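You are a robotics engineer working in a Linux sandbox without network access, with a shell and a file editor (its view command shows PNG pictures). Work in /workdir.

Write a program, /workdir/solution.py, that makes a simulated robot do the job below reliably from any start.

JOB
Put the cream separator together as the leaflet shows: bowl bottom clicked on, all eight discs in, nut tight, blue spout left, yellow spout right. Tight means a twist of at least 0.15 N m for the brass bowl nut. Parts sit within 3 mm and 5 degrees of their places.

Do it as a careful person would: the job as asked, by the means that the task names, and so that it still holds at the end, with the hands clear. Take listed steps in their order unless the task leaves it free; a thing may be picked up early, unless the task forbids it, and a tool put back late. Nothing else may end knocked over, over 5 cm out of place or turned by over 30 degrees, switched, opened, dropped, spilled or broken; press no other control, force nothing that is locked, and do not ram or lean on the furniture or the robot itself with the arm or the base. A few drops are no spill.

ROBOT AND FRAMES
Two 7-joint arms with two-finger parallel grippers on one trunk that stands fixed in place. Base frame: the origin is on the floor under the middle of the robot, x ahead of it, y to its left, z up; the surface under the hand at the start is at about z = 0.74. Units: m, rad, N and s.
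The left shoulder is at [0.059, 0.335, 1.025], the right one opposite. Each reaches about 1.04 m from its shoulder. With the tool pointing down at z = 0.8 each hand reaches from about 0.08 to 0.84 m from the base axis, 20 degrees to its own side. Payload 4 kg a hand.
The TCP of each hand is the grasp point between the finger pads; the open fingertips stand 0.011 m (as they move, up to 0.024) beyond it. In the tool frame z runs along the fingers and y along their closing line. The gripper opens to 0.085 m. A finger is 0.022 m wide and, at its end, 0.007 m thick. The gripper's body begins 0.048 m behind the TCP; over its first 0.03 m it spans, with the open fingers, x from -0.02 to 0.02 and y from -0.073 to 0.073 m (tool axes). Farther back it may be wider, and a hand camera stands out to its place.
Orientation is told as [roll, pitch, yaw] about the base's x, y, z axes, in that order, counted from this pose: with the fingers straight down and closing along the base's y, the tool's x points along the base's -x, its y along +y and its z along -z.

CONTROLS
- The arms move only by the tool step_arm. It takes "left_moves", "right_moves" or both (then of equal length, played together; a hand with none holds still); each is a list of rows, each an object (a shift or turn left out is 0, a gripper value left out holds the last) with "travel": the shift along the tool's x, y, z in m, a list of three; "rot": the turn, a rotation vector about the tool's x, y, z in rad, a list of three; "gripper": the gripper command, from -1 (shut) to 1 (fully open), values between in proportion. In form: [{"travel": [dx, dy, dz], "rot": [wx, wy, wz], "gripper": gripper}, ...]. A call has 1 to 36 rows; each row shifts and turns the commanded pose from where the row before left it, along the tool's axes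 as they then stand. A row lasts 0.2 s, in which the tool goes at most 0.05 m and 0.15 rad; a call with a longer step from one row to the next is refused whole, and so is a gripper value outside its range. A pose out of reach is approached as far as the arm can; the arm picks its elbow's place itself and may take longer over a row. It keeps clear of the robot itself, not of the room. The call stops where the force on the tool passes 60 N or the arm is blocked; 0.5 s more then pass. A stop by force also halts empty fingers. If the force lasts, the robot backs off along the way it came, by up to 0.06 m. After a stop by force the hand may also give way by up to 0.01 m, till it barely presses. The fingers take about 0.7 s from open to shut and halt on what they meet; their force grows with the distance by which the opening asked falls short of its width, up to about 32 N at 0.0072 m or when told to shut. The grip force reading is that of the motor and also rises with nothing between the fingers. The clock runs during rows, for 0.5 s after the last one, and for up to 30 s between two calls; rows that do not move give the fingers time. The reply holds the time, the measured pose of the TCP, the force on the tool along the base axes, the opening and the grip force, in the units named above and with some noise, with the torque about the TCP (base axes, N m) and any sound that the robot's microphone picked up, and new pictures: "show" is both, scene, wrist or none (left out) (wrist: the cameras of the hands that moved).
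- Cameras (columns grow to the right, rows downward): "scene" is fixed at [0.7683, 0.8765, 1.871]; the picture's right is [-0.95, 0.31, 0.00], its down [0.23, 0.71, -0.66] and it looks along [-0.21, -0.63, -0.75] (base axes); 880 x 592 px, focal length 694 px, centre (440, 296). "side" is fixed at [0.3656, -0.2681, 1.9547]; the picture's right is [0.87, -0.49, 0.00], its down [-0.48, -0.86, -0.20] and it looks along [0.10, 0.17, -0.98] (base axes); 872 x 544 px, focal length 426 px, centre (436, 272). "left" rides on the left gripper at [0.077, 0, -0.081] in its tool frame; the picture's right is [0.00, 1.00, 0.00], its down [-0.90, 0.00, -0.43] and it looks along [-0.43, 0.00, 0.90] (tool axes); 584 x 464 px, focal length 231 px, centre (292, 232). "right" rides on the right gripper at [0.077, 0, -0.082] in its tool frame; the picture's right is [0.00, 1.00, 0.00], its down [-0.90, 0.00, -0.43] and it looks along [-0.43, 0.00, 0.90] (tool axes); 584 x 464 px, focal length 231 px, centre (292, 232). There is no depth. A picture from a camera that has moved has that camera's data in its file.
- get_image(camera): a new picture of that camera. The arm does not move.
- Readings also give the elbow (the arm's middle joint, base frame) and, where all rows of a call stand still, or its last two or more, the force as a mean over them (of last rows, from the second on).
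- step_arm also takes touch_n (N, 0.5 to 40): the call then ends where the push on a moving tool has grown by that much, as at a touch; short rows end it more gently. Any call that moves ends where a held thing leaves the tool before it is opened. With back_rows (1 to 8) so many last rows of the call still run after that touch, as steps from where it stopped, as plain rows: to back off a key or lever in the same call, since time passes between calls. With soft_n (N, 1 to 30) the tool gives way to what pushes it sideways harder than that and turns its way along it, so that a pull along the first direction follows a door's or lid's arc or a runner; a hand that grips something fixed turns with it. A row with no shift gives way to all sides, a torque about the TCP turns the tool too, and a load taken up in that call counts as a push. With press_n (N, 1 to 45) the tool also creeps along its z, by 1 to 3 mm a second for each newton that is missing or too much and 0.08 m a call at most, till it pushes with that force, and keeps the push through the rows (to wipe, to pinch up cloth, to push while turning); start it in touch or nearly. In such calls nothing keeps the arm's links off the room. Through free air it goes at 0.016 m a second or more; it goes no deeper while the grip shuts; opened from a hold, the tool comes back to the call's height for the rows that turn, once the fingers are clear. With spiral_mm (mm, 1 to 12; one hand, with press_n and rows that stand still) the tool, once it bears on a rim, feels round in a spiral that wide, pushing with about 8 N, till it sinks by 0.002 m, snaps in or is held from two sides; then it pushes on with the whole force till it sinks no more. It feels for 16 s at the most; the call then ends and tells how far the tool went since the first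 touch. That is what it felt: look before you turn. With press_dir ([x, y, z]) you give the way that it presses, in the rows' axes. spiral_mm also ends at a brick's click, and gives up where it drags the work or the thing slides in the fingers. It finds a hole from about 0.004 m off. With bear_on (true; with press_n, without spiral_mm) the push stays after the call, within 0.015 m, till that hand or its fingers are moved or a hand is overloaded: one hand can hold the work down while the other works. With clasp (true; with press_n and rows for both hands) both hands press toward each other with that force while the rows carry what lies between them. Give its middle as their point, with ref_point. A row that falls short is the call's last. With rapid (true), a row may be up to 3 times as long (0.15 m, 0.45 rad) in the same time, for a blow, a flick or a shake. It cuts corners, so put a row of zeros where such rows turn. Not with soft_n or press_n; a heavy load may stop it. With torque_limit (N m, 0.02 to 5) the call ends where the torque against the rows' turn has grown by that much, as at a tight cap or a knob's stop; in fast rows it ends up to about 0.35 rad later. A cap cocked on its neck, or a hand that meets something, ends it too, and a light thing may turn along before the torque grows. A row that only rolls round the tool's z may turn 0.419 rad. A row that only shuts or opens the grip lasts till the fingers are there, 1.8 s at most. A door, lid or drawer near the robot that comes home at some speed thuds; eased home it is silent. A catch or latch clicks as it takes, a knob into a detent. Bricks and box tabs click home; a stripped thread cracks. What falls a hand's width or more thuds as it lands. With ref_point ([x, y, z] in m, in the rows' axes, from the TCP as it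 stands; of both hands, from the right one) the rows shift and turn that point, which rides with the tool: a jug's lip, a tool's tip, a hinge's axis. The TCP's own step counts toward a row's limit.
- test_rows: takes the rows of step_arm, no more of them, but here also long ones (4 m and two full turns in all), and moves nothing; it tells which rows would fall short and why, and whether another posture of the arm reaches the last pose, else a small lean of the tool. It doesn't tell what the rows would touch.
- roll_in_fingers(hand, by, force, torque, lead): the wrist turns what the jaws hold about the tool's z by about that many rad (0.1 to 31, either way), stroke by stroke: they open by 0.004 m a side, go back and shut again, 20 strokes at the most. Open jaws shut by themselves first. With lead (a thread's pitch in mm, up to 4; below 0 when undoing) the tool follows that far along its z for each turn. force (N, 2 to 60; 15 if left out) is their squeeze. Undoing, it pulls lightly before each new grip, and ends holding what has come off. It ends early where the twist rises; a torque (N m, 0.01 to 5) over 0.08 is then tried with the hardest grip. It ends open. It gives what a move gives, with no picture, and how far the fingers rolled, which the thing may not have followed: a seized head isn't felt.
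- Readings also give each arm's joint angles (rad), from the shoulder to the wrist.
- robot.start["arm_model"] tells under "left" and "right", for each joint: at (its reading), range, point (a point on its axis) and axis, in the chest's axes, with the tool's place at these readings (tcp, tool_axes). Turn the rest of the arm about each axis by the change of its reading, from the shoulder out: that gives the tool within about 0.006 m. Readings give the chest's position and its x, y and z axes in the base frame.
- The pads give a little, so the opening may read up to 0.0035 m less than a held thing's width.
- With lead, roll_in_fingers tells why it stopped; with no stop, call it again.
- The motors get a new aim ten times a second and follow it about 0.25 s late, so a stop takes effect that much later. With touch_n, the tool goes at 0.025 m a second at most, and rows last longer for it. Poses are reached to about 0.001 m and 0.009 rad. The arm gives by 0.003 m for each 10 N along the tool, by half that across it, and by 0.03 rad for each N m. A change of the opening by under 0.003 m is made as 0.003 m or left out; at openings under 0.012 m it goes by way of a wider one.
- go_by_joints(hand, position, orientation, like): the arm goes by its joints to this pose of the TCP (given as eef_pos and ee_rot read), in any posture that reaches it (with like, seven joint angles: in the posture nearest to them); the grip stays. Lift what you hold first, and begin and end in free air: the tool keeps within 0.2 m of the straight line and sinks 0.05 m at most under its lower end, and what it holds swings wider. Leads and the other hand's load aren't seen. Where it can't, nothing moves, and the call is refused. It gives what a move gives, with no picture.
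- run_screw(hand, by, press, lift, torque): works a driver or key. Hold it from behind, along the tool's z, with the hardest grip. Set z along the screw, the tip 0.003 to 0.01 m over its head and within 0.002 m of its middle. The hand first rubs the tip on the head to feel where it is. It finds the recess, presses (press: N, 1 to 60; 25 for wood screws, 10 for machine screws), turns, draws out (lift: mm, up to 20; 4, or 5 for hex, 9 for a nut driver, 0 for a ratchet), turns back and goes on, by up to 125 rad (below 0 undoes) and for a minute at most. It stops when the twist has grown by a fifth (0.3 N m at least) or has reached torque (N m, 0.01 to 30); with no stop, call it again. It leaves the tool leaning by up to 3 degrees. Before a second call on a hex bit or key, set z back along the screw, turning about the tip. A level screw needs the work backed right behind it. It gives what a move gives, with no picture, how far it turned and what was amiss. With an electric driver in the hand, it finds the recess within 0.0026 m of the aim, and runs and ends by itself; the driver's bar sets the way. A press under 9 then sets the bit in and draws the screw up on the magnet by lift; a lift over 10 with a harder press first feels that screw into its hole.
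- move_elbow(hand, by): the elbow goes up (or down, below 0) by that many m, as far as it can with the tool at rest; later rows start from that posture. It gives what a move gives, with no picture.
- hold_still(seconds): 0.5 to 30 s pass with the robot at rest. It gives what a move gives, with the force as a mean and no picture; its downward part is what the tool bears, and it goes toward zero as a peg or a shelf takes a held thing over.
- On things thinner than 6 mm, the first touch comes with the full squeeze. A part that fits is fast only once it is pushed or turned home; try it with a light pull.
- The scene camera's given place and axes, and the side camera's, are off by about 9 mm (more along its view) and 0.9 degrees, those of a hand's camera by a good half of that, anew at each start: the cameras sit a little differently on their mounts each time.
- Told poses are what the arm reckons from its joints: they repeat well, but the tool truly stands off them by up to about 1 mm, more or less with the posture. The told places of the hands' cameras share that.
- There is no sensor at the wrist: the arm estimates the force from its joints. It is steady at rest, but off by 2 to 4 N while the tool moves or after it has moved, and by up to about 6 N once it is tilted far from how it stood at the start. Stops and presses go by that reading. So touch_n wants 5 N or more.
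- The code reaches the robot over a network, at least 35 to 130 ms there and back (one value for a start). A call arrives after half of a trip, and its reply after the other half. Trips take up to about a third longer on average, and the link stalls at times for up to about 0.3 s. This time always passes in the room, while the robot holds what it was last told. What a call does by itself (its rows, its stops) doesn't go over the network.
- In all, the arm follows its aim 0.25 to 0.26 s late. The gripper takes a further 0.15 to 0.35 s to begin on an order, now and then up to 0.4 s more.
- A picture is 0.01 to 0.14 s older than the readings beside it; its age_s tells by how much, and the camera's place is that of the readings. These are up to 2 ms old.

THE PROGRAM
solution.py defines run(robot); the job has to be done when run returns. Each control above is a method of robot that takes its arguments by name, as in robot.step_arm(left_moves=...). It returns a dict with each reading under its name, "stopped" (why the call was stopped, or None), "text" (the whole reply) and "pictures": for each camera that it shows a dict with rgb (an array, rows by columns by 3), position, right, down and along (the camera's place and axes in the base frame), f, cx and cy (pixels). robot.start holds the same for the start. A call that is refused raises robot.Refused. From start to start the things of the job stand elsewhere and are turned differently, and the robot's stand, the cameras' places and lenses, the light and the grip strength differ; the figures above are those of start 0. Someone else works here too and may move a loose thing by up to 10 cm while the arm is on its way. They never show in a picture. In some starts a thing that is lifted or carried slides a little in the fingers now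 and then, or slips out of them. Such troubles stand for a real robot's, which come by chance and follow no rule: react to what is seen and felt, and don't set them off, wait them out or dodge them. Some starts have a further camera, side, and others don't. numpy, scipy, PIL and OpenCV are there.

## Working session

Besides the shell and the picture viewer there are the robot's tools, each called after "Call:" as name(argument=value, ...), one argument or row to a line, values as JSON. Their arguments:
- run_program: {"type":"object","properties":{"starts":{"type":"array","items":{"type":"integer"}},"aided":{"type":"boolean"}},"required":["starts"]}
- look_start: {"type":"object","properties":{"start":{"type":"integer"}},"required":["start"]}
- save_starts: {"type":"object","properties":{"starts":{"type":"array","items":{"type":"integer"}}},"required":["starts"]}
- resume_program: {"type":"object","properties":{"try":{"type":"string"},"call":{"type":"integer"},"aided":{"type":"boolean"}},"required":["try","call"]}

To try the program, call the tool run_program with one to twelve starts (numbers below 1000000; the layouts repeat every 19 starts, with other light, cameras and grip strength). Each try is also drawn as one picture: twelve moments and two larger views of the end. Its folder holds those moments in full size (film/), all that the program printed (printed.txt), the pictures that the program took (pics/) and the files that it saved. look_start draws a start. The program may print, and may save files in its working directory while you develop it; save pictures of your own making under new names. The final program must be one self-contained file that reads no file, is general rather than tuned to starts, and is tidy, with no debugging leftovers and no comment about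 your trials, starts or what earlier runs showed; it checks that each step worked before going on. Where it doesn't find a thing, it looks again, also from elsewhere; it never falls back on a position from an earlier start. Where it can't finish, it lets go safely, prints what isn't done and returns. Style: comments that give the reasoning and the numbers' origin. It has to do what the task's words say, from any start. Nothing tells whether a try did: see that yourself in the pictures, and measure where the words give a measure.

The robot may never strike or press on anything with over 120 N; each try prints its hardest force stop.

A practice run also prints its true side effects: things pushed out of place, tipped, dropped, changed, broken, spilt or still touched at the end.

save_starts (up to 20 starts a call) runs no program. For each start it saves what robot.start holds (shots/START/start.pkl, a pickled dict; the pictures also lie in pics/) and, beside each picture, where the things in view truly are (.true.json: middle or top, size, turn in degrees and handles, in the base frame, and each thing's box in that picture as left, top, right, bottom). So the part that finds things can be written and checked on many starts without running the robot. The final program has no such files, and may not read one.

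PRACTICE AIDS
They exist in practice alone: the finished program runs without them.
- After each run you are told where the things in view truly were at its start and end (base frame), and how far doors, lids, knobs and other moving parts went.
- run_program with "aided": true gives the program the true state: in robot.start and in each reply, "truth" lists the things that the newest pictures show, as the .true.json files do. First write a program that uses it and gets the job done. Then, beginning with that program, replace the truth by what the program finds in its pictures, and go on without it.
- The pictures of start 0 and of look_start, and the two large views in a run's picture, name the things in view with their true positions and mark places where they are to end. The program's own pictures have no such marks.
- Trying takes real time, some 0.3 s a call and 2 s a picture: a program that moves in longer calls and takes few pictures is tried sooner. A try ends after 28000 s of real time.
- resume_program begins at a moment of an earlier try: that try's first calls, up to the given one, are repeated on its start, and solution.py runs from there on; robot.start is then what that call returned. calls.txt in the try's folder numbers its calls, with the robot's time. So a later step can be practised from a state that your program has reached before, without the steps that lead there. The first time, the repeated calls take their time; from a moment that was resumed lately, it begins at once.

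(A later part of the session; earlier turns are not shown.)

Call:
run_program(
  starts=[105,106,107,108,109,110,111,112,113,114,115,118],
  aided=true,
)

```text
start 105: the program ran to its end; ended at 1699 s after 893 calls; force stops 0; side effects: none; picture: runs/030_start105/film.png
truly, at the start (base frame, m): red rubber ring middle [0.539, 0.54, 0.742], turned 115.0 degrees; separator disc middle [0.293, 0.143, 0.753], turned 0.0 degrees; separator disc middle [0.287, 0.265, 0.753], turned -91.0 degrees; separator disc middle [0.318, 0.375, 0.753], turned -111.0 degrees; separator disc middle [0.31, 0.52, 0.753], turned -11.0 degrees; separator disc middle [0.399, 0.131, 0.753], turned 23.0 degrees; separator disc middle [0.405, 0.288, 0.753], turned -90.0 degrees; separator disc middle [0.411, 0.391, 0.753], turned -92.0 degrees; separator disc middle [0.41, 0.493, 0.753], turned -86.0 degrees; white top disc middle [0.605, 0.331, 0.758], turned 177.0 degrees; separator bowl hood middle [0.489, 0.304, 0.784], turned -87.0 degrees; blue skim spout middle [0.34, -0.114, 0.786], turned -86.0 degrees; yellow cream spout middle [0.39, -0.332, 0.756], turned 11.0 degrees; white float chamber middle [0.578, -0.144, 0.76], turned -108.0 degrees; red float middle [0.707, -0.025, 0.75], turned 149.0 degrees; steel milk tank middle [0.636, -0.348, 0.773], turned 92.0 degrees
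truly, at the end (base frame, m): red rubber ring middle [0.656, 0.061, 0.742], turned 133.0 degrees; separator disc middle [0.671, 0.055, 0.76], turned -153.0 degrees; separator disc middle [0.287, 0.265, 0.753], turned -91.0 degrees; separator disc middle [0.318, 0.375, 0.753], turned -111.0 degrees; separator disc middle [0.31, 0.52, 0.753], turned -11.0 degrees; separator disc middle [0.666, 0.06, 0.761], turned -135.0 degrees; separator disc middle [0.675, 0.049, 0.758], turned 41.0 degrees; separator disc middle [0.411, 0.391, 0.753], turned -92.0 degrees; separator disc middle [0.41, 0.493, 0.753], turned -86.0 degrees; white top disc middle [0.605, 0.331, 0.758], turned 177.0 degrees; separator bowl hood middle [0.489, 0.304, 0.784], turned -87.0 degrees; blue skim spout middle [0.34, -0.114, 0.786], turned -86.0 degrees; yellow cream spout middle [0.39, -0.332, 0.756], turned 11.0 degrees; white float chamber middle [0.578, -0.144, 0.76], turned -108.0 degrees; red float middle [0.707, -0.025, 0.75], turned 149.0 degrees; steel milk tank middle [0.636, -0.348, 0.773], turned 92.0 degrees
disc: the fingers shut to 16 mm, which isn't the disc
disc: the disc stays 5 mm too high
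disc: the disc stays 6 mm too high
disc: the disc stays 5 mm too high
disc: the disc stays 5 mm too high
disc: the disc stays 6 mm too high
disc: the disc stays 5 mm too high
disc: the disc stays 5 mm too high
disc: the disc stays 5 mm too high
disc: the disc stays 5 mm too high
disc: the disc stays 6 mm too high
disc: the disc stays 5 mm too high
disc: the disc stays 5 mm too high
disc: the disc stays 5 mm too high
disc: the disc stays 5 mm too high
disc: the disc stays 5 mm too high
disc: the disc stays 5 mm too high
disc: the disc stays 6 mm too high
disc: the disc stays 4 mm too high
disc: the disc stays 5 mm too high
disc: the disc stays 5 mm too high
disc: the disc stays 5 mm too high
disc: the disc stays 5 mm too high
disc: the disc stays 5 mm too high
disc: the disc has turned in the fingers
Gave up: the disc couldn't be put in. Not done: disc, disc, disc, disc, disc, disc, top disc, hood, nut, blue spout, yellow spout, float chamber, float, tank, plug

start 106: the program ran to its end; ended at 1338 s after 804 calls; force stops 0; side effects: none; picture: runs/030_start106/film.png
truly, at the start (base frame, m): red rubber ring middle [0.651, 0.507, 0.742], turned 108.0 degrees; separator disc middle [0.438, 0.099, 0.753], turned 47.0 degrees; separator disc middle [0.464, 0.19, 0.753], turned -92.0 degrees; separator disc middle [0.477, 0.286, 0.753], turned -2.0 degrees; separator disc middle [0.444, 0.542, 0.753], turned -174.0 degrees; separator disc middle [0.558, 0.118, 0.753], turned -34.0 degrees; separator disc middle [0.628, 0.225, 0.753], turned -97.0 degrees; separator disc middle [0.555, 0.331, 0.753], turned -90.0 degrees; separator disc middle [0.482, 0.435, 0.753], turned -128.0 degrees; white top disc middle [0.74, 0.327, 0.758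], turned -165.0 degrees; separator bowl hood middle [0.775, 0.456, 0.784], turned -144.0 degrees; blue skim spout middle [0.483, -0.177, 0.786], turned -79.0 degrees; yellow cream spout middle [0.502, -0.464, 0.756], turned 24.0 degrees; white float chamber middle [0.67, -0.185, 0.76], turned -82.0 degrees; red float middle [0.809, -0.058, 0.75], turned -179.0 degrees; steel milk tank middle [0.709, -0.354, 0.773], turned -99.0 degrees
truly, at the end (base frame, m): red rubber ring middle [0.638, 0.02, 0.818], turned 88.0 degrees; separator disc middle [0.638, 0.02, 0.842], turned 98.0 degrees; separator disc middle [0.638, 0.019, 0.848], turned -122.0 degrees; separator disc middle [0.638, 0.019, 0.853], turned -18.0 degrees; separator disc middle [0.638, 0.02, 0.871], turned 156.0 degrees; separator disc middle [0.638, 0.02, 0.83], turned -53.0 degrees; separator disc middle [0.638, 0.019, 0.836], turned -114.0 degrees; separator disc middle [0.638, 0.02, 0.859], turned -104.0 degrees; white top disc middle [0.638, 0.02, 0.882], turned -172.0 degrees; separator bowl hood middle [0.638, 0.019, 0.864], turned 171.0 degrees; blue skim spout middle [0.637, 0.046, 0.846], turned -90.0 degrees; yellow cream spout middle [0.637, -0.008, 0.902], turned -93.0 degrees; white float chamber middle [0.639, 0.019, 0.932], turned -98.0 degrees; red float middle [0.639, 0.019, 0.935], turned -178.0 degrees; steel milk tank middle [0.64, 0.02, 0.979], turned -112.0 degrees; black tap plug middle [0.64, 0.02, 0.995], turned 95.0 degrees
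float: the float isn't seen to have reached its seat
float: the float isn't seen to have reached its seat
The separator is put together.

start 107: the program ran to its end; ended at 1407 s after 807 calls; force stops 1, the hardest at 60 N; side effects: none; picture: runs/030_start107/film.png
truly, at the start (base frame, m): red rubber ring middle [0.667, 0.288, 0.742], turned 84.0 degrees; separator disc middle [0.384, 0.028, 0.753], turned -103.0 degrees; separator disc middle [0.338, 0.168, 0.753], turned -158.0 degrees; separator disc middle [0.332, 0.27, 0.753], turned -79.0 degrees; separator disc middle [0.362, 0.413, 0.753], turned 69.0 degrees; separator disc middle [0.474, 0.04, 0.753], turned -173.0 degrees; separator disc middle [0.436, 0.147, 0.753], turned -89.0 degrees; separator disc middle [0.449, 0.281, 0.753], turned -91.0 degrees; separator disc middle [0.573, 0.394, 0.753], turned 168.0 degrees; white top disc middle [0.648, 0.184, 0.758], turned -78.0 degrees; separator bowl hood middle [0.547, 0.188, 0.784], turned -85.0 degrees; blue skim spout middle [0.366, -0.251, 0.786], turned -36.0 degrees; yellow cream spout middle [0.415, -0.476, 0.756], turned 25.0 degrees; white float chamber middle [0.564, -0.258, 0.76], turned -16.0 degrees; red float middle [0.686, -0.088, 0.75], turned 76.0 degrees; steel milk tank middle [0.609, -0.522, 0.773], turned -91.0 degrees
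truly, at the end (base frame, m): red rubber ring middle [0.539, -0.08, 0.817], turned 37.0 degrees; separator disc middle [0.538, -0.08, 0.836], turned -112.0 degrees; separator disc middle [0.539, -0.08, 0.848], turned -158.0 degrees; separator disc middle [0.538, -0.08, 0.859], turned -67.0 degrees; separator disc middle [0.538, -0.08, 0.871], turned 38.0 degrees; separator disc middle [0.539, -0.08, 0.83], turned -177.0 degrees; separator disc middle [0.539, -0.08, 0.842], turned -88.0 degrees; separator disc middle [0.539, -0.08, 0.853], turned -111.0 degrees; separator disc middle [0.538, -0.08, 0.865], turned 137.0 degrees; white top disc middle [0.539, -0.08, 0.882], turned -93.0 degrees; separator bowl hood middle [0.539, -0.08, 0.864], turned -145.0 degrees; blue skim spout middle [0.54, -0.053, 0.846], turned -90.0 degrees; yellow cream spout middle [0.538, -0.107, 0.902], turned -93.0 degrees; white float chamber middle [0.539, -0.08, 0.932], turned -16.0 degrees; red float middle [0.539, -0.08, 0.935], turned 76.0 degrees; steel milk tank middle [0.539, -0.081, 0.979], turned -92.0 degrees
disc: stopped in row 6 (left hand): the held thing left the tool; the commanded pose is now the measured one
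blue spout: stopped in row 4 (right hand): the held thing left the tool; the commanded pose is now the measured one
plug: no clear way for the left hand
plug: no way is found to pick up the plug
plug: no way is found to pick up the plug
plug: no way is found to pick up the plug
plug: no way is found to pick up the plug
Gave up: the plug couldn't be put in. Not done: plug

start 108: the program ran to its end; ended at 1611 s after 996 calls; force stops 1, the hardest at 60 N; side effects: none; picture: runs/030_start108/film.png
truly, at the start (base frame, m): red rubber ring middle [0.6, 0.341, 0.748], turned 40.0 degrees; separator disc middle [0.375, 0.089, 0.753], turned -90.0 degrees; separator disc middle [0.342, 0.177, 0.753], turned -96.0 degrees; separator disc middle [0.336, 0.27, 0.753], turned 11.0 degrees; separator disc middle [0.327, 0.422, 0.753], turned -121.0 degrees; separator disc middle [0.468, 0.046, 0.753], turned 176.0 degrees; separator disc middle [0.456, 0.192, 0.753], turned -70.0 degrees; separator disc middle [0.43, 0.283, 0.753], turned -83.0 degrees; separator disc middle [0.429, 0.468, 0.753], turned 33.0 degrees; white top disc middle [0.644, 0.198, 0.758], turned 135.0 degrees; separator bowl hood middle [0.724, 0.008, 0.784], turned -67.0 degrees; blue skim spout middle [0.425, -0.241, 0.786], turned -96.0 degrees; yellow cream spout middle [0.396, -0.478, 0.756], turned 138.0 degrees; white float chamber middle [0.739, -0.148, 0.76], turned 129.0 degrees; red float middle [0.305, -0.061, 0.75], turned -115.0 degrees; steel milk tank middle [0.61, -0.394, 0.773], turned 93.0 degrees
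truly, at the end (base frame, m): red rubber ring middle [0.538, -0.03, 0.817], turned -5.0 degrees; separator disc middle [0.539, -0.03, 0.836], turned -83.0 degrees; separator disc middle [0.539, -0.03, 0.848], turned -160.0 degrees; separator disc middle [0.538, -0.031, 0.859], turned 11.0 degrees; separator disc middle [0.539, -0.03, 0.865], turned 142.0 degrees; separator disc middle [0.538, -0.029, 0.83], turned 176.0 degrees; separator disc middle [0.539, -0.03, 0.842], turned -128.0 degrees; separator disc middle [0.539, -0.03, 0.853], turned -142.0 degrees; separator disc middle [0.538, -0.03, 0.871], turned -28.0 degrees; white top disc middle [0.539, -0.03, 0.882], turned 75.0 degrees; separator bowl hood middle [0.539, -0.03, 0.864], turned -67.0 degrees; blue skim spout middle [0.538, -0.004, 0.846], turned -90.0 degrees; yellow cream spout middle [0.538, -0.058, 0.902], turned -90.0 degrees; white float chamber middle [0.538, -0.03, 0.932], turned 177.0 degrees; red float middle [0.537, -0.031, 0.935], turned -106.0 degrees; steel milk tank middle [0.537, -0.03, 0.979], turned 96.0 degrees
disc: the disc has been moved
disc: stopped in row 11 (left hand): the held thing left the tool; the commanded pose is now the measured one
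nut: stopped in row 8 (left hand): the held thing left the tool; the commanded pose is now the measured one
float: stopped in row 14 (right hand): the held thing left the tool; the commanded pose is now the measured one
tank: stopped in row 6 (right hand): the held thing left the tool; the commanded pose is now the measured one
plug: stopped in row 31 (right hand): the held thing left the tool; the commanded pose is now the measured one
The separator is put together.

start 109: the program ran to its end; ended at 1360 s after 864 calls; force stops 0; side effects: none; picture: runs/030_start109/film.png
truly, at the start (base frame, m): red rubber ring middle [0.733, 0.279, 0.748], turned -31.0 degrees; separator disc middle [0.44, -0.034, 0.753], turned 68.0 degrees; separator disc middle [0.459, 0.089, 0.753], turned 25.0 degrees; separator disc middle [0.455, 0.179, 0.753], turned -4.0 degrees; separator disc middle [0.451, 0.279, 0.753], turned -113.0 degrees; separator disc middle [0.543, -0.034, 0.753], turned -29.0 degrees; separator disc middle [0.551, 0.093, 0.753], turned -95.0 degrees; separator disc middle [0.58, 0.225, 0.753], turned -100.0 degrees; separator disc middle [0.612, 0.384, 0.753], turned -72.0 degrees; white top disc middle [0.777, 0.164, 0.758], turned 176.0 degrees; separator bowl hood middle [0.664, 0.103, 0.784], turned -97.0 degrees; blue skim spout middle [0.542, -0.295, 0.786], turned -110.0 degrees; yellow cream spout middle [0.512, -0.509, 0.756], turned 26.0 degrees; white float chamber middle [0.838, -0.319, 0.76], turned 1.0 degrees; red float middle [0.872, -0.163, 0.75], turned -44.0 degrees; steel milk tank middle [0.745, -0.553, 0.773], turned -51.0 degrees
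truly, at the end (base frame, m): red rubber ring middle [0.638, -0.13, 0.818], turned -62.0 degrees; separator disc middle [0.638, -0.13, 0.836], turned 83.0 degrees; separator disc middle [0.742, -0.261, 0.753], turned -115.0 degrees; separator disc middle [0.638, -0.129, 0.854], turned -65.0 degrees; separator disc middle [0.638, -0.13, 0.86], turned -171.0 degrees; separator disc middle [0.638, -0.13, 0.83], turned -35.0 degrees; separator disc middle [0.638, -0.129, 0.842], turned -112.0 degrees; separator disc middle [0.638, -0.13, 0.848], turned -126.0 degrees; separator disc middle [0.638, -0.13, 0.866], turned -133.0 degrees; white top disc middle [0.638, -0.13, 0.877], turned 145.0 degrees; separator bowl hood middle [0.638, -0.13, 0.864], turned -97.0 degrees; blue skim spout middle [0.637, -0.104, 0.846], turned -90.0 degrees; yellow cream spout middle [0.637, -0.158, 0.902], turned -90.0 degrees; white float chamber middle [0.643, -0.129, 0.935], turned 39.0 degrees; red float middle [0.641, -0.13, 0.938], turned -52.0 degrees; steel milk tank middle [0.632, -0.135, 0.981], turned -41.0 degrees
bowl bottom: stopped in row 4 (left hand): the held thing left the tool; the commanded pose is now the measured one
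disc: stopped in row 8 (right hand): the held thing left the tool; the commanded pose is now the measured one
The separator is put together.

start 110: the program ran to its end; ended at 1368 s after 796 calls; force stops 1, the hardest at 60 N; side effects: none; picture: runs/030_start110/film.png
truly, at the start (base frame, m): red rubber ring middle [0.633, 0.378, 0.742], turned -152.0 degrees; separator disc middle [0.36, 0.035, 0.753], turned 110.0 degrees; separator disc middle [0.355, 0.213, 0.753], turned -37.0 degrees; separator disc middle [0.364, 0.354, 0.753], turned 170.0 degrees; separator disc middle [0.455, 0.484, 0.753], turned 54.0 degrees; separator disc middle [0.456, 0.083, 0.753], turned -86.0 degrees; separator disc middle [0.456, 0.175, 0.753], turned -98.0 degrees; separator disc middle [0.449, 0.291, 0.753], turned -90.0 degrees; separator disc middle [0.448, 0.392, 0.753], turned -90.0 degrees; white top disc middle [0.667, 0.249, 0.758], turned -108.0 degrees; separator bowl hood middle [0.543, 0.235, 0.784], turned -90.0 degrees; blue skim spout middle [0.386, -0.202, 0.786], turned 87.0 degrees; yellow cream spout middle [0.404, -0.478, 0.756], turned -124.0 degrees; white float chamber middle [0.748, -0.093, 0.76], turned 148.0 degrees; red float middle [0.523, -0.207, 0.75], turned -115.0 degrees; steel milk tank middle [0.709, -0.329, 0.773], turned -17.0 degrees
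truly, at the end (base frame, m): red rubber ring middle [0.538, -0.03, 0.817], turned 168.0 degrees; separator disc middle [0.538, -0.03, 0.859], turned 108.0 degrees; separator disc middle [0.538, -0.03, 0.871], turned -22.0 degrees; separator disc middle [0.539, -0.03, 0.83], turned -82.0 degrees; separator disc middle [0.539, -0.03, 0.842], turned -159.0 degrees; separator disc middle [0.538, -0.03, 0.853], turned -150.0 degrees; separator disc middle [0.538, -0.03, 0.865], turned -149.0 degrees; white top disc middle [0.538, -0.03, 0.882], turned -173.0 degrees; separator bowl hood middle [0.539, -0.03, 0.864], turned -105.0 degrees; blue skim spout middle [0.538, -0.003, 0.846], turned -90.0 degrees; yellow cream spout middle [0.537, -0.058, 0.902], turned -92.0 degrees; white float chamber middle [0.536, -0.031, 0.932], turned 87.0 degrees; red float middle [0.536, -0.031, 0.935], turned -116.0 degrees; steel milk tank middle [0.537, -0.03, 0.979], turned -3.0 degrees; black tap plug middle [0.518, -0.107, 0.78], turned -112.0 degrees; separator bowl bottom middle [0.538, -0.03, 0.862], turned 135.0 degrees
disc: stopped in row 13 (left hand): the held thing left the tool; the commanded pose is now the measured one
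plug: the right arm fell short
plug: no clear way for the left hand
plug: stopped in row 2 (right hand): the force on the tool passed its limit at 60 N (the readings are from after the stop); the commanded pose is now the measured one
plug: no clear way for the right hand
plug: no clear way for the right hand
plug: no clear way for the left hand
plug: no clear way for the right hand
plug: the left arm fell short
plug: no clear way for the left hand
plug: no clear way for the left hand
plug: no clear way for the left hand
plug: no clear way for the left hand
plug: no clear way for the left hand
plug: no clear way for the left hand
plug: no clear way for the left hand
plug: no clear way for the left hand
plug: no clear way for the left hand
plug: no clear way for the left hand
plug: no clear way for the left hand
plug: no clear way for the left hand
plug: no clear way for the left hand
plug: no clear way for the left hand
plug: no clear way for the left hand
plug: no clear way for the left hand
plug: no clear way for the left hand
plug: no clear way for the left hand
plug: no clear way for the left hand
plug: no clear way for the left hand
plug: no clear way for the left hand
plug: no clear way for the left hand
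Gave up: the plug couldn't be put in. Not done: plug
The left hand stays where it is: no clear way for the left hand

start 111: the program ran to its end; ended at 1298 s after 744 calls; force stops 0; side effects: none; picture: runs/030_start111/film.png
truly, at the start (base frame, m): red rubber ring middle [0.631, 0.358, 0.748], turned -67.0 degrees; separator disc middle [0.399, 0.012, 0.753], turned -95.0 degrees; separator disc middle [0.412, 0.132, 0.753], turned 70.0 degrees; separator disc middle [0.41, 0.242, 0.753], turned -94.0 degrees; separator disc middle [0.486, 0.424, 0.753], turned 112.0 degrees; separator disc middle [0.489, 0.014, 0.753], turned -82.0 degrees; separator disc middle [0.504, 0.125, 0.753], turned -74.0 degrees; separator disc middle [0.505, 0.224, 0.753], turned -101.0 degrees; separator disc middle [0.511, 0.319, 0.753], turned -99.0 degrees; white top disc middle [0.623, 0.194, 0.758], turned 97.0 degrees; separator bowl hood middle [0.814, -0.102, 0.784], turned 93.0 degrees; blue skim spout middle [0.43, -0.293, 0.786], turned 79.0 degrees; yellow cream spout middle [0.462, -0.509, 0.756], turned -175.0 degrees; white float chamber middle [0.705, -0.261, 0.76], turned -55.0 degrees; red float middle [0.556, -0.259, 0.75], turned 19.0 degrees; steel milk tank middle [0.772, -0.534, 0.773], turned -146.0 degrees
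truly, at the end (base frame, m): red rubber ring middle [0.589, -0.08, 0.817], turned -125.0 degrees; separator disc middle [0.588, -0.08, 0.836], turned -93.0 degrees; separator disc middle [0.588, -0.08, 0.848], turned 69.0 degrees; separator disc middle [0.588, -0.08, 0.859], turned -94.0 degrees; separator disc middle [0.588, -0.08, 0.871], turned 82.0 degrees; separator disc middle [0.588, -0.08, 0.83], turned -81.0 degrees; separator disc middle [0.587, -0.08, 0.842], turned -57.0 degrees; separator disc middle [0.588, -0.08, 0.853], turned -132.0 degrees; separator disc middle [0.588, -0.08, 0.865], turned -129.0 degrees; white top disc middle [0.588, -0.08, 0.882], turned 37.0 degrees; separator bowl hood middle [0.588, -0.08, 0.864], turned 93.0 degrees; blue skim spout middle [0.588, -0.053, 0.846], turned -88.0 degrees; yellow cream spout middle [0.589, -0.107, 0.902], turned -92.0 degrees; white float chamber middle [0.59, -0.08, 0.932], turned -56.0 degrees; red float middle [0.589, -0.08, 0.935], turned 19.0 degrees; steel milk tank middle [0.589, -0.079, 0.979], turned -145.0 degrees
disc: the disc has been moved
plug: stopped in row 9 (right hand): the held thing left the tool; the commanded pose is now the measured one
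plug: no way is found to pick up the plug
plug: no way is found to pick up the plug
plug: no way is found to pick up the plug
plug: no way is found to pick up the plug
Gave up: the plug couldn't be put in. Not done: plug

start 112: the program ran to its end; ended at 1251 s after 767 calls; force stops 0; side effects: none; picture: runs/030_start112/film.png
truly, at the start (base frame, m): red rubber ring middle [0.647, 0.453, 0.742], turned 141.0 degrees; separator disc middle [0.334, 0.099, 0.753], turned 87.0 degrees; separator disc middle [0.346, 0.186, 0.753], turned -102.0 degrees; separator disc middle [0.352, 0.32, 0.753], turned 77.0 degrees; separator disc middle [0.414, 0.548, 0.753], turned -176.0 degrees; separator disc middle [0.446, 0.124, 0.753], turned 15.0 degrees; separator disc middle [0.454, 0.237, 0.753], turned -85.0 degrees; separator disc middle [0.44, 0.325, 0.753], turned -86.0 degrees; separator disc middle [0.411, 0.449, 0.753], turned 139.0 degrees; white top disc middle [0.647, 0.303, 0.758], turned 126.0 degrees; separator bowl hood middle [0.544, 0.275, 0.784], turned -90.0 degrees; blue skim spout middle [0.429, -0.161, 0.786], turned -86.0 degrees; yellow cream spout middle [0.499, -0.423, 0.756], turned 110.0 degrees; white float chamber middle [0.765, -0.167, 0.76], turned -77.0 degrees; red float middle [0.591, -0.125, 0.75], turned 17.0 degrees; steel milk tank middle [0.756, -0.343, 0.773], turned 112.0 degrees
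truly, at the end (base frame, m): red rubber ring middle [0.538, 0.02, 0.817], turned 99.0 degrees; separator disc middle [0.538, 0.02, 0.836], turned 98.0 degrees; separator disc middle [0.539, 0.02, 0.848], turned -102.0 degrees; separator disc middle [0.538, 0.02, 0.859], turned 16.0 degrees; separator disc middle [0.538, 0.02, 0.871], turned 124.0 degrees; separator disc middle [0.539, 0.02, 0.83], turned -48.0 degrees; separator disc middle [0.538, 0.02, 0.842], turned -146.0 degrees; separator disc middle [0.538, 0.02, 0.853], turned -146.0 degrees; separator disc middle [0.539, 0.02, 0.865], turned 79.0 degrees; white top disc middle [0.539, 0.02, 0.882], turned 66.0 degrees; separator bowl hood middle [0.538, 0.019, 0.864], turned -150.0 degrees; blue skim spout middle [0.538, 0.047, 0.846], turned -88.0 degrees; yellow cream spout middle [0.538, -0.008, 0.902], turned -91.0 degrees; white float chamber middle [0.537, 0.021, 0.932], turned -91.0 degrees; red float middle [0.537, 0.021, 0.935], turned -30.0 degrees; steel milk tank middle [0.538, 0.021, 0.979], turned 139.0 degrees
bowl bottom: not where it was: bowl bottom
The separator is put together.

start 113: the program ran to its end; ended at 1248 s after 772 calls; force stops 1, the hardest at 60 N; side effects: none; picture: runs/030_start113/film.png
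truly, at the start (base frame, m): red rubber ring middle [0.665, 0.502, 0.742], turned 60.0 degrees; separator disc middle [0.435, 0.138, 0.753], turned -39.0 degrees; separator disc middle [0.443, 0.249, 0.753], turned -95.0 degrees; separator disc middle [0.448, 0.331, 0.753], turned -94.0 degrees; separator disc middle [0.458, 0.425, 0.753], turned 130.0 degrees; separator disc middle [0.527, 0.115, 0.753], turned 91.0 degrees; separator disc middle [0.56, 0.237, 0.753], turned -95.0 degrees; separator disc middle [0.542, 0.322, 0.753], turned -102.0 degrees; separator disc middle [0.561, 0.428, 0.753], turned -92.0 degrees; white top disc middle [0.675, 0.31, 0.758], turned -71.0 degrees; separator bowl hood middle [0.775, 0.045, 0.784], turned -175.0 degrees; blue skim spout middle [0.488, -0.188, 0.786], turned -80.0 degrees; yellow cream spout middle [0.526, -0.381, 0.756], turned 32.0 degrees; white float chamber middle [0.86, -0.166, 0.76], turned -171.0 degrees; red float middle [0.699, -0.191, 0.75], turned 105.0 degrees; steel milk tank middle [0.78, -0.44, 0.773], turned 12.0 degrees
truly, at the end (base frame, m): red rubber ring middle [0.638, 0.02, 0.818], turned 43.0 degrees; separator disc middle [0.637, 0.02, 0.842], turned -68.0 degrees; separator disc middle [0.637, 0.02, 0.848], turned -113.0 degrees; separator disc middle [0.637, 0.02, 0.859], turned -112.0 degrees; separator disc middle [0.637, 0.02, 0.871], turned 112.0 degrees; separator disc middle [0.638, 0.019, 0.83], turned 61.0 degrees; separator disc middle [0.638, 0.02, 0.836], turned -112.0 degrees; separator disc middle [0.637, 0.02, 0.853], turned -120.0 degrees; separator disc middle [0.637, 0.02, 0.865], turned -125.0 degrees; white top disc middle [0.637, 0.02, 0.882], turned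 -84.0 degrees; separator bowl hood middle [0.637, 0.02, 0.864], turned 172.0 degrees; blue skim spout middle [0.638, 0.048, 0.846], turned -88.0 degrees; yellow cream spout middle [0.639, -0.006, 0.902], turned -90.0 degrees; white float chamber middle [0.638, 0.021, 0.932], turned -156.0 degrees; red float middle [0.638, 0.021, 0.935], turned 119.0 degrees; steel milk tank middle [0.637, 0.02, 0.979], turned 42.0 degrees
top disc: the top disc has been moved
hood: the hood isn't seen to have reached its seat
hood: the hood isn't seen to have reached its seat
The separator is put together.

start 114: the program ran to its end; ended at 144 s after 67 calls; force stops 0; side effects: none; picture: runs/030_start114/film.png
truly, at the start (base frame, m): red rubber ring middle [0.745, 0.288, 0.742], turned -81.0 degrees; separator disc middle [0.444, -0.046, 0.753], turned 99.0 degrees; separator disc middle [0.454, 0.143, 0.753], turned -173.0 degrees; separator disc middle [0.426, 0.234, 0.753], turned -94.0 degrees; separator disc middle [0.494, 0.368, 0.753], turned 121.0 degrees; separator disc middle [0.542, -0.039, 0.753], turned -163.0 degrees; separator disc middle [0.54, 0.102, 0.753], turned -94.0 degrees; separator disc middle [0.523, 0.232, 0.753], turned -7.0 degrees; separator disc middle [0.619, 0.344, 0.753], turned -34.0 degrees; white top disc middle [0.772, 0.171, 0.758], turned -125.0 degrees; separator bowl hood middle [0.648, 0.144, 0.784], turned -91.0 degrees; blue skim spout middle [0.467, -0.339, 0.786], turned -112.0 degrees; yellow cream spout middle [0.504, -0.588, 0.756], turned -107.0 degrees; white float chamber middle [0.806, -0.314, 0.76], turned -18.0 degrees; red float middle [0.76, -0.12, 0.75], turned -51.0 degrees; steel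 milk tank middle [0.676, -0.552, 0.773], turned 87.0 degrees
truly, at the end (base frame, m): red rubber ring middle [0.745, 0.288, 0.742], turned -81.0 degrees; separator disc middle [0.444, -0.046, 0.753], turned 99.0 degrees; separator disc middle [0.454, 0.143, 0.753], turned -173.0 degrees; separator disc middle [0.426, 0.234, 0.753], turned -94.0 degrees; separator disc middle [0.494, 0.368, 0.753], turned 121.0 degrees; separator disc middle [0.542, -0.039, 0.753], turned -163.0 degrees; separator disc middle [0.54, 0.102, 0.753], turned -94.0 degrees; separator disc middle [0.523, 0.232, 0.753], turned -7.0 degrees; separator disc middle [0.619, 0.344, 0.753], turned -34.0 degrees; white top disc middle [0.772, 0.171, 0.758], turned -125.0 degrees; separator bowl hood middle [0.648, 0.144, 0.784], turned -91.0 degrees; blue skim spout middle [0.467, -0.339, 0.786], turned -112.0 degrees; yellow cream spout middle [0.504, -0.588, 0.756], turned -107.0 degrees; white float chamber middle [0.806, -0.314, 0.76], turned -18.0 degrees; red float middle [0.76, -0.12, 0.75], turned -51.0 degrees; steel milk tank middle [0.676, -0.552, 0.773], turned 87.0 degrees
bowl bottom: not where it was: bowl bottom
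bowl bottom: no way is found to pick up the bowl bottom
bowl bottom: no way is found to pick up the bowl bottom
bowl bottom: no way is found to pick up the bowl bottom
bowl bottom: no way is found to pick up the bowl bottom
Gave up: the bowl bottom couldn't be put in. Not done: bowl bottom, rubber ring, disc, disc, disc, disc, disc, disc, disc, disc, top disc, hood, nut, blue spout, yellow spout, float chamber, float, tank, plug

start 115: the program ran to its end; ended at 1346 s after 831 calls; force stops 0; side effects: none; picture: runs/030_start115/film.png
truly, at the start (base frame, m): red rubber ring middle [0.52, 0.374, 0.742], turned 166.0 degrees; separator disc middle [0.39, -0.07, 0.753], turned -86.0 degrees; separator disc middle [0.417, 0.018, 0.753], turned -77.0 degrees; separator disc middle [0.391, 0.144, 0.753], turned -2.0 degrees; separator disc middle [0.398, 0.257, 0.753], turned -158.0 degrees; separator disc middle [0.51, -0.015, 0.753], turned -92.0 degrees; separator disc middle [0.514, 0.096, 0.753], turned -93.0 degrees; separator disc middle [0.505, 0.181, 0.753], turned -90.0 degrees; separator disc middle [0.503, 0.263, 0.753], turned -90.0 degrees; white top disc middle [0.633, 0.123, 0.758], turned -89.0 degrees; separator bowl hood middle [0.704, 0.246, 0.784], turned 95.0 degrees; blue skim spout middle [0.439, -0.368, 0.786], turned -86.0 degrees; yellow cream spout middle [0.454, -0.577, 0.756], turned -48.0 degrees; white float chamber middle [0.731, -0.245, 0.76], turned -73.0 degrees; red float middle [0.579, -0.32, 0.75], turned -68.0 degrees; steel milk tank middle [0.703, -0.47, 0.773], turned -145.0 degrees
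truly, at the end (base frame, m): red rubber ring middle [0.588, -0.13, 0.817], turned 155.0 degrees; separator disc middle [0.588, -0.129, 0.836], turned -90.0 degrees; separator disc middle [0.589, -0.13, 0.842], turned -81.0 degrees; separator disc middle [0.588, -0.129, 0.86], turned -1.0 degrees; separator disc middle [0.669, 0.179, 0.753], turned -112.0 degrees; separator disc middle [0.588, -0.129, 0.83], turned -86.0 degrees; separator disc middle [0.589, -0.13, 0.848], turned -98.0 degrees; separator disc middle [0.588, -0.13, 0.854], turned -84.0 degrees; separator disc middle [0.589, -0.13, 0.866], turned -136.0 degrees; white top disc middle [0.588, -0.129, 0.877], turned -87.0 degrees; separator bowl hood middle [0.588, -0.131, 0.864], turned 51.0 degrees; blue skim spout middle [0.59, -0.102, 0.846], turned -92.0 degrees; yellow cream spout middle [0.589, -0.157, 0.902], turned -89.0 degrees; white float chamber middle [0.588, -0.131, 0.932], turned -29.0 degrees; red float middle [0.588, -0.131, 0.935], turned -68.0 degrees; steel milk tank middle [0.588, -0.132, 0.979], turned -133.0 degrees
disc: the disc has been moved
disc: stopped in row 24 (right hand): the held thing left the tool; the commanded pose is now the measured one
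tank: stopped in row 4 (right hand): the held thing left the tool; the commanded pose is now the measured one
The separator is put together.

start 118: the program ran to its end; ended at 1274 s after 766 calls; force stops 0; side effects: none; picture: runs/030_start118/film.png
truly, at the start (base frame, m): red rubber ring middle [0.628, 0.366, 0.742], turned -131.0 degrees; separator disc middle [0.363, 0.092, 0.753], turned 4.0 degrees; separator disc middle [0.369, 0.202, 0.753], turned -92.0 degrees; separator disc middle [0.344, 0.291, 0.753], turned -93.0 degrees; separator disc middle [0.342, 0.398, 0.753], turned -89.0 degrees; separator disc middle [0.467, 0.081, 0.753], turned -138.0 degrees; separator disc middle [0.463, 0.189, 0.753], turned -95.0 degrees; separator disc middle [0.462, 0.294, 0.753], turned -95.0 degrees; separator disc middle [0.485, 0.431, 0.753], turned -88.0 degrees; white top disc middle [0.671, 0.202, 0.758], turned 163.0 degrees; separator bowl hood middle [0.561, 0.204, 0.784], turned 97.0 degrees; blue skim spout middle [0.416, -0.191, 0.786], turned -2.0 degrees; yellow cream spout middle [0.434, -0.477, 0.756], turned -158.0 degrees; white float chamber middle [0.729, -0.186, 0.76], turned -85.0 degrees; red float middle [0.592, -0.182, 0.75], turned -80.0 degrees; steel milk tank middle [0.623, -0.409, 0.773], turned 91.0 degrees
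truly, at the end (base frame, m): red rubber ring middle [0.538, -0.03, 0.817], turned -169.0 degrees; separator disc middle [0.538, -0.03, 0.836], turned 7.0 degrees; separator disc middle [0.538, -0.03, 0.848], turned -153.0 degrees; separator disc middle [0.538, -0.03, 0.859], turned -153.0 degrees; separator disc middle [0.538, -0.03, 0.871], turned -149.0 degrees; separator disc middle [0.538, -0.031, 0.83], turned -142.0 degrees; separator disc middle [0.539, -0.03, 0.842], turned -155.0 degrees; separator disc middle [0.538, -0.031, 0.853], turned -156.0 degrees; separator disc middle [0.538, -0.03, 0.865], turned -148.0 degrees; white top disc middle [0.539, -0.03, 0.882], turned 102.0 degrees; separator bowl hood middle [0.539, -0.03, 0.864], turned 82.0 degrees; blue skim spout middle [0.537, -0.003, 0.846], turned -89.0 degrees; yellow cream spout middle [0.537, -0.057, 0.902], turned -91.0 degrees; white float chamber middle [0.538, -0.03, 0.932], turned -84.0 degrees; red float middle [0.539, -0.031, 0.935], turned -65.0 degrees; steel milk tank middle [0.538, -0.031, 0.979], turned 90.0 degrees
plug: no clear way for the left hand
The separator is put together.
```

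```bash
cd /workdir; ls; wc -l src/*; ls runs | tail -20
```

```text
dev
pics
runs
shots
solution.py
src
start0
   125 src/1_geometry.py
   270 src/2_shapes.py
   213 src/3_vision.py
   206 src/4_search.py
   212 src/5_arms.py
   420 src/6_plans.py
   684 src/7_job.py
  2130 total
029_start102
029_start103
029_start104
029_start95
029_start96
029_start97
029_start98
029_start99
030_start105
030_start106
030_start107
030_start108
030_start109
030_start110
030_start111
030_start112
030_start113
030_start114
030_start115
030_start118
```

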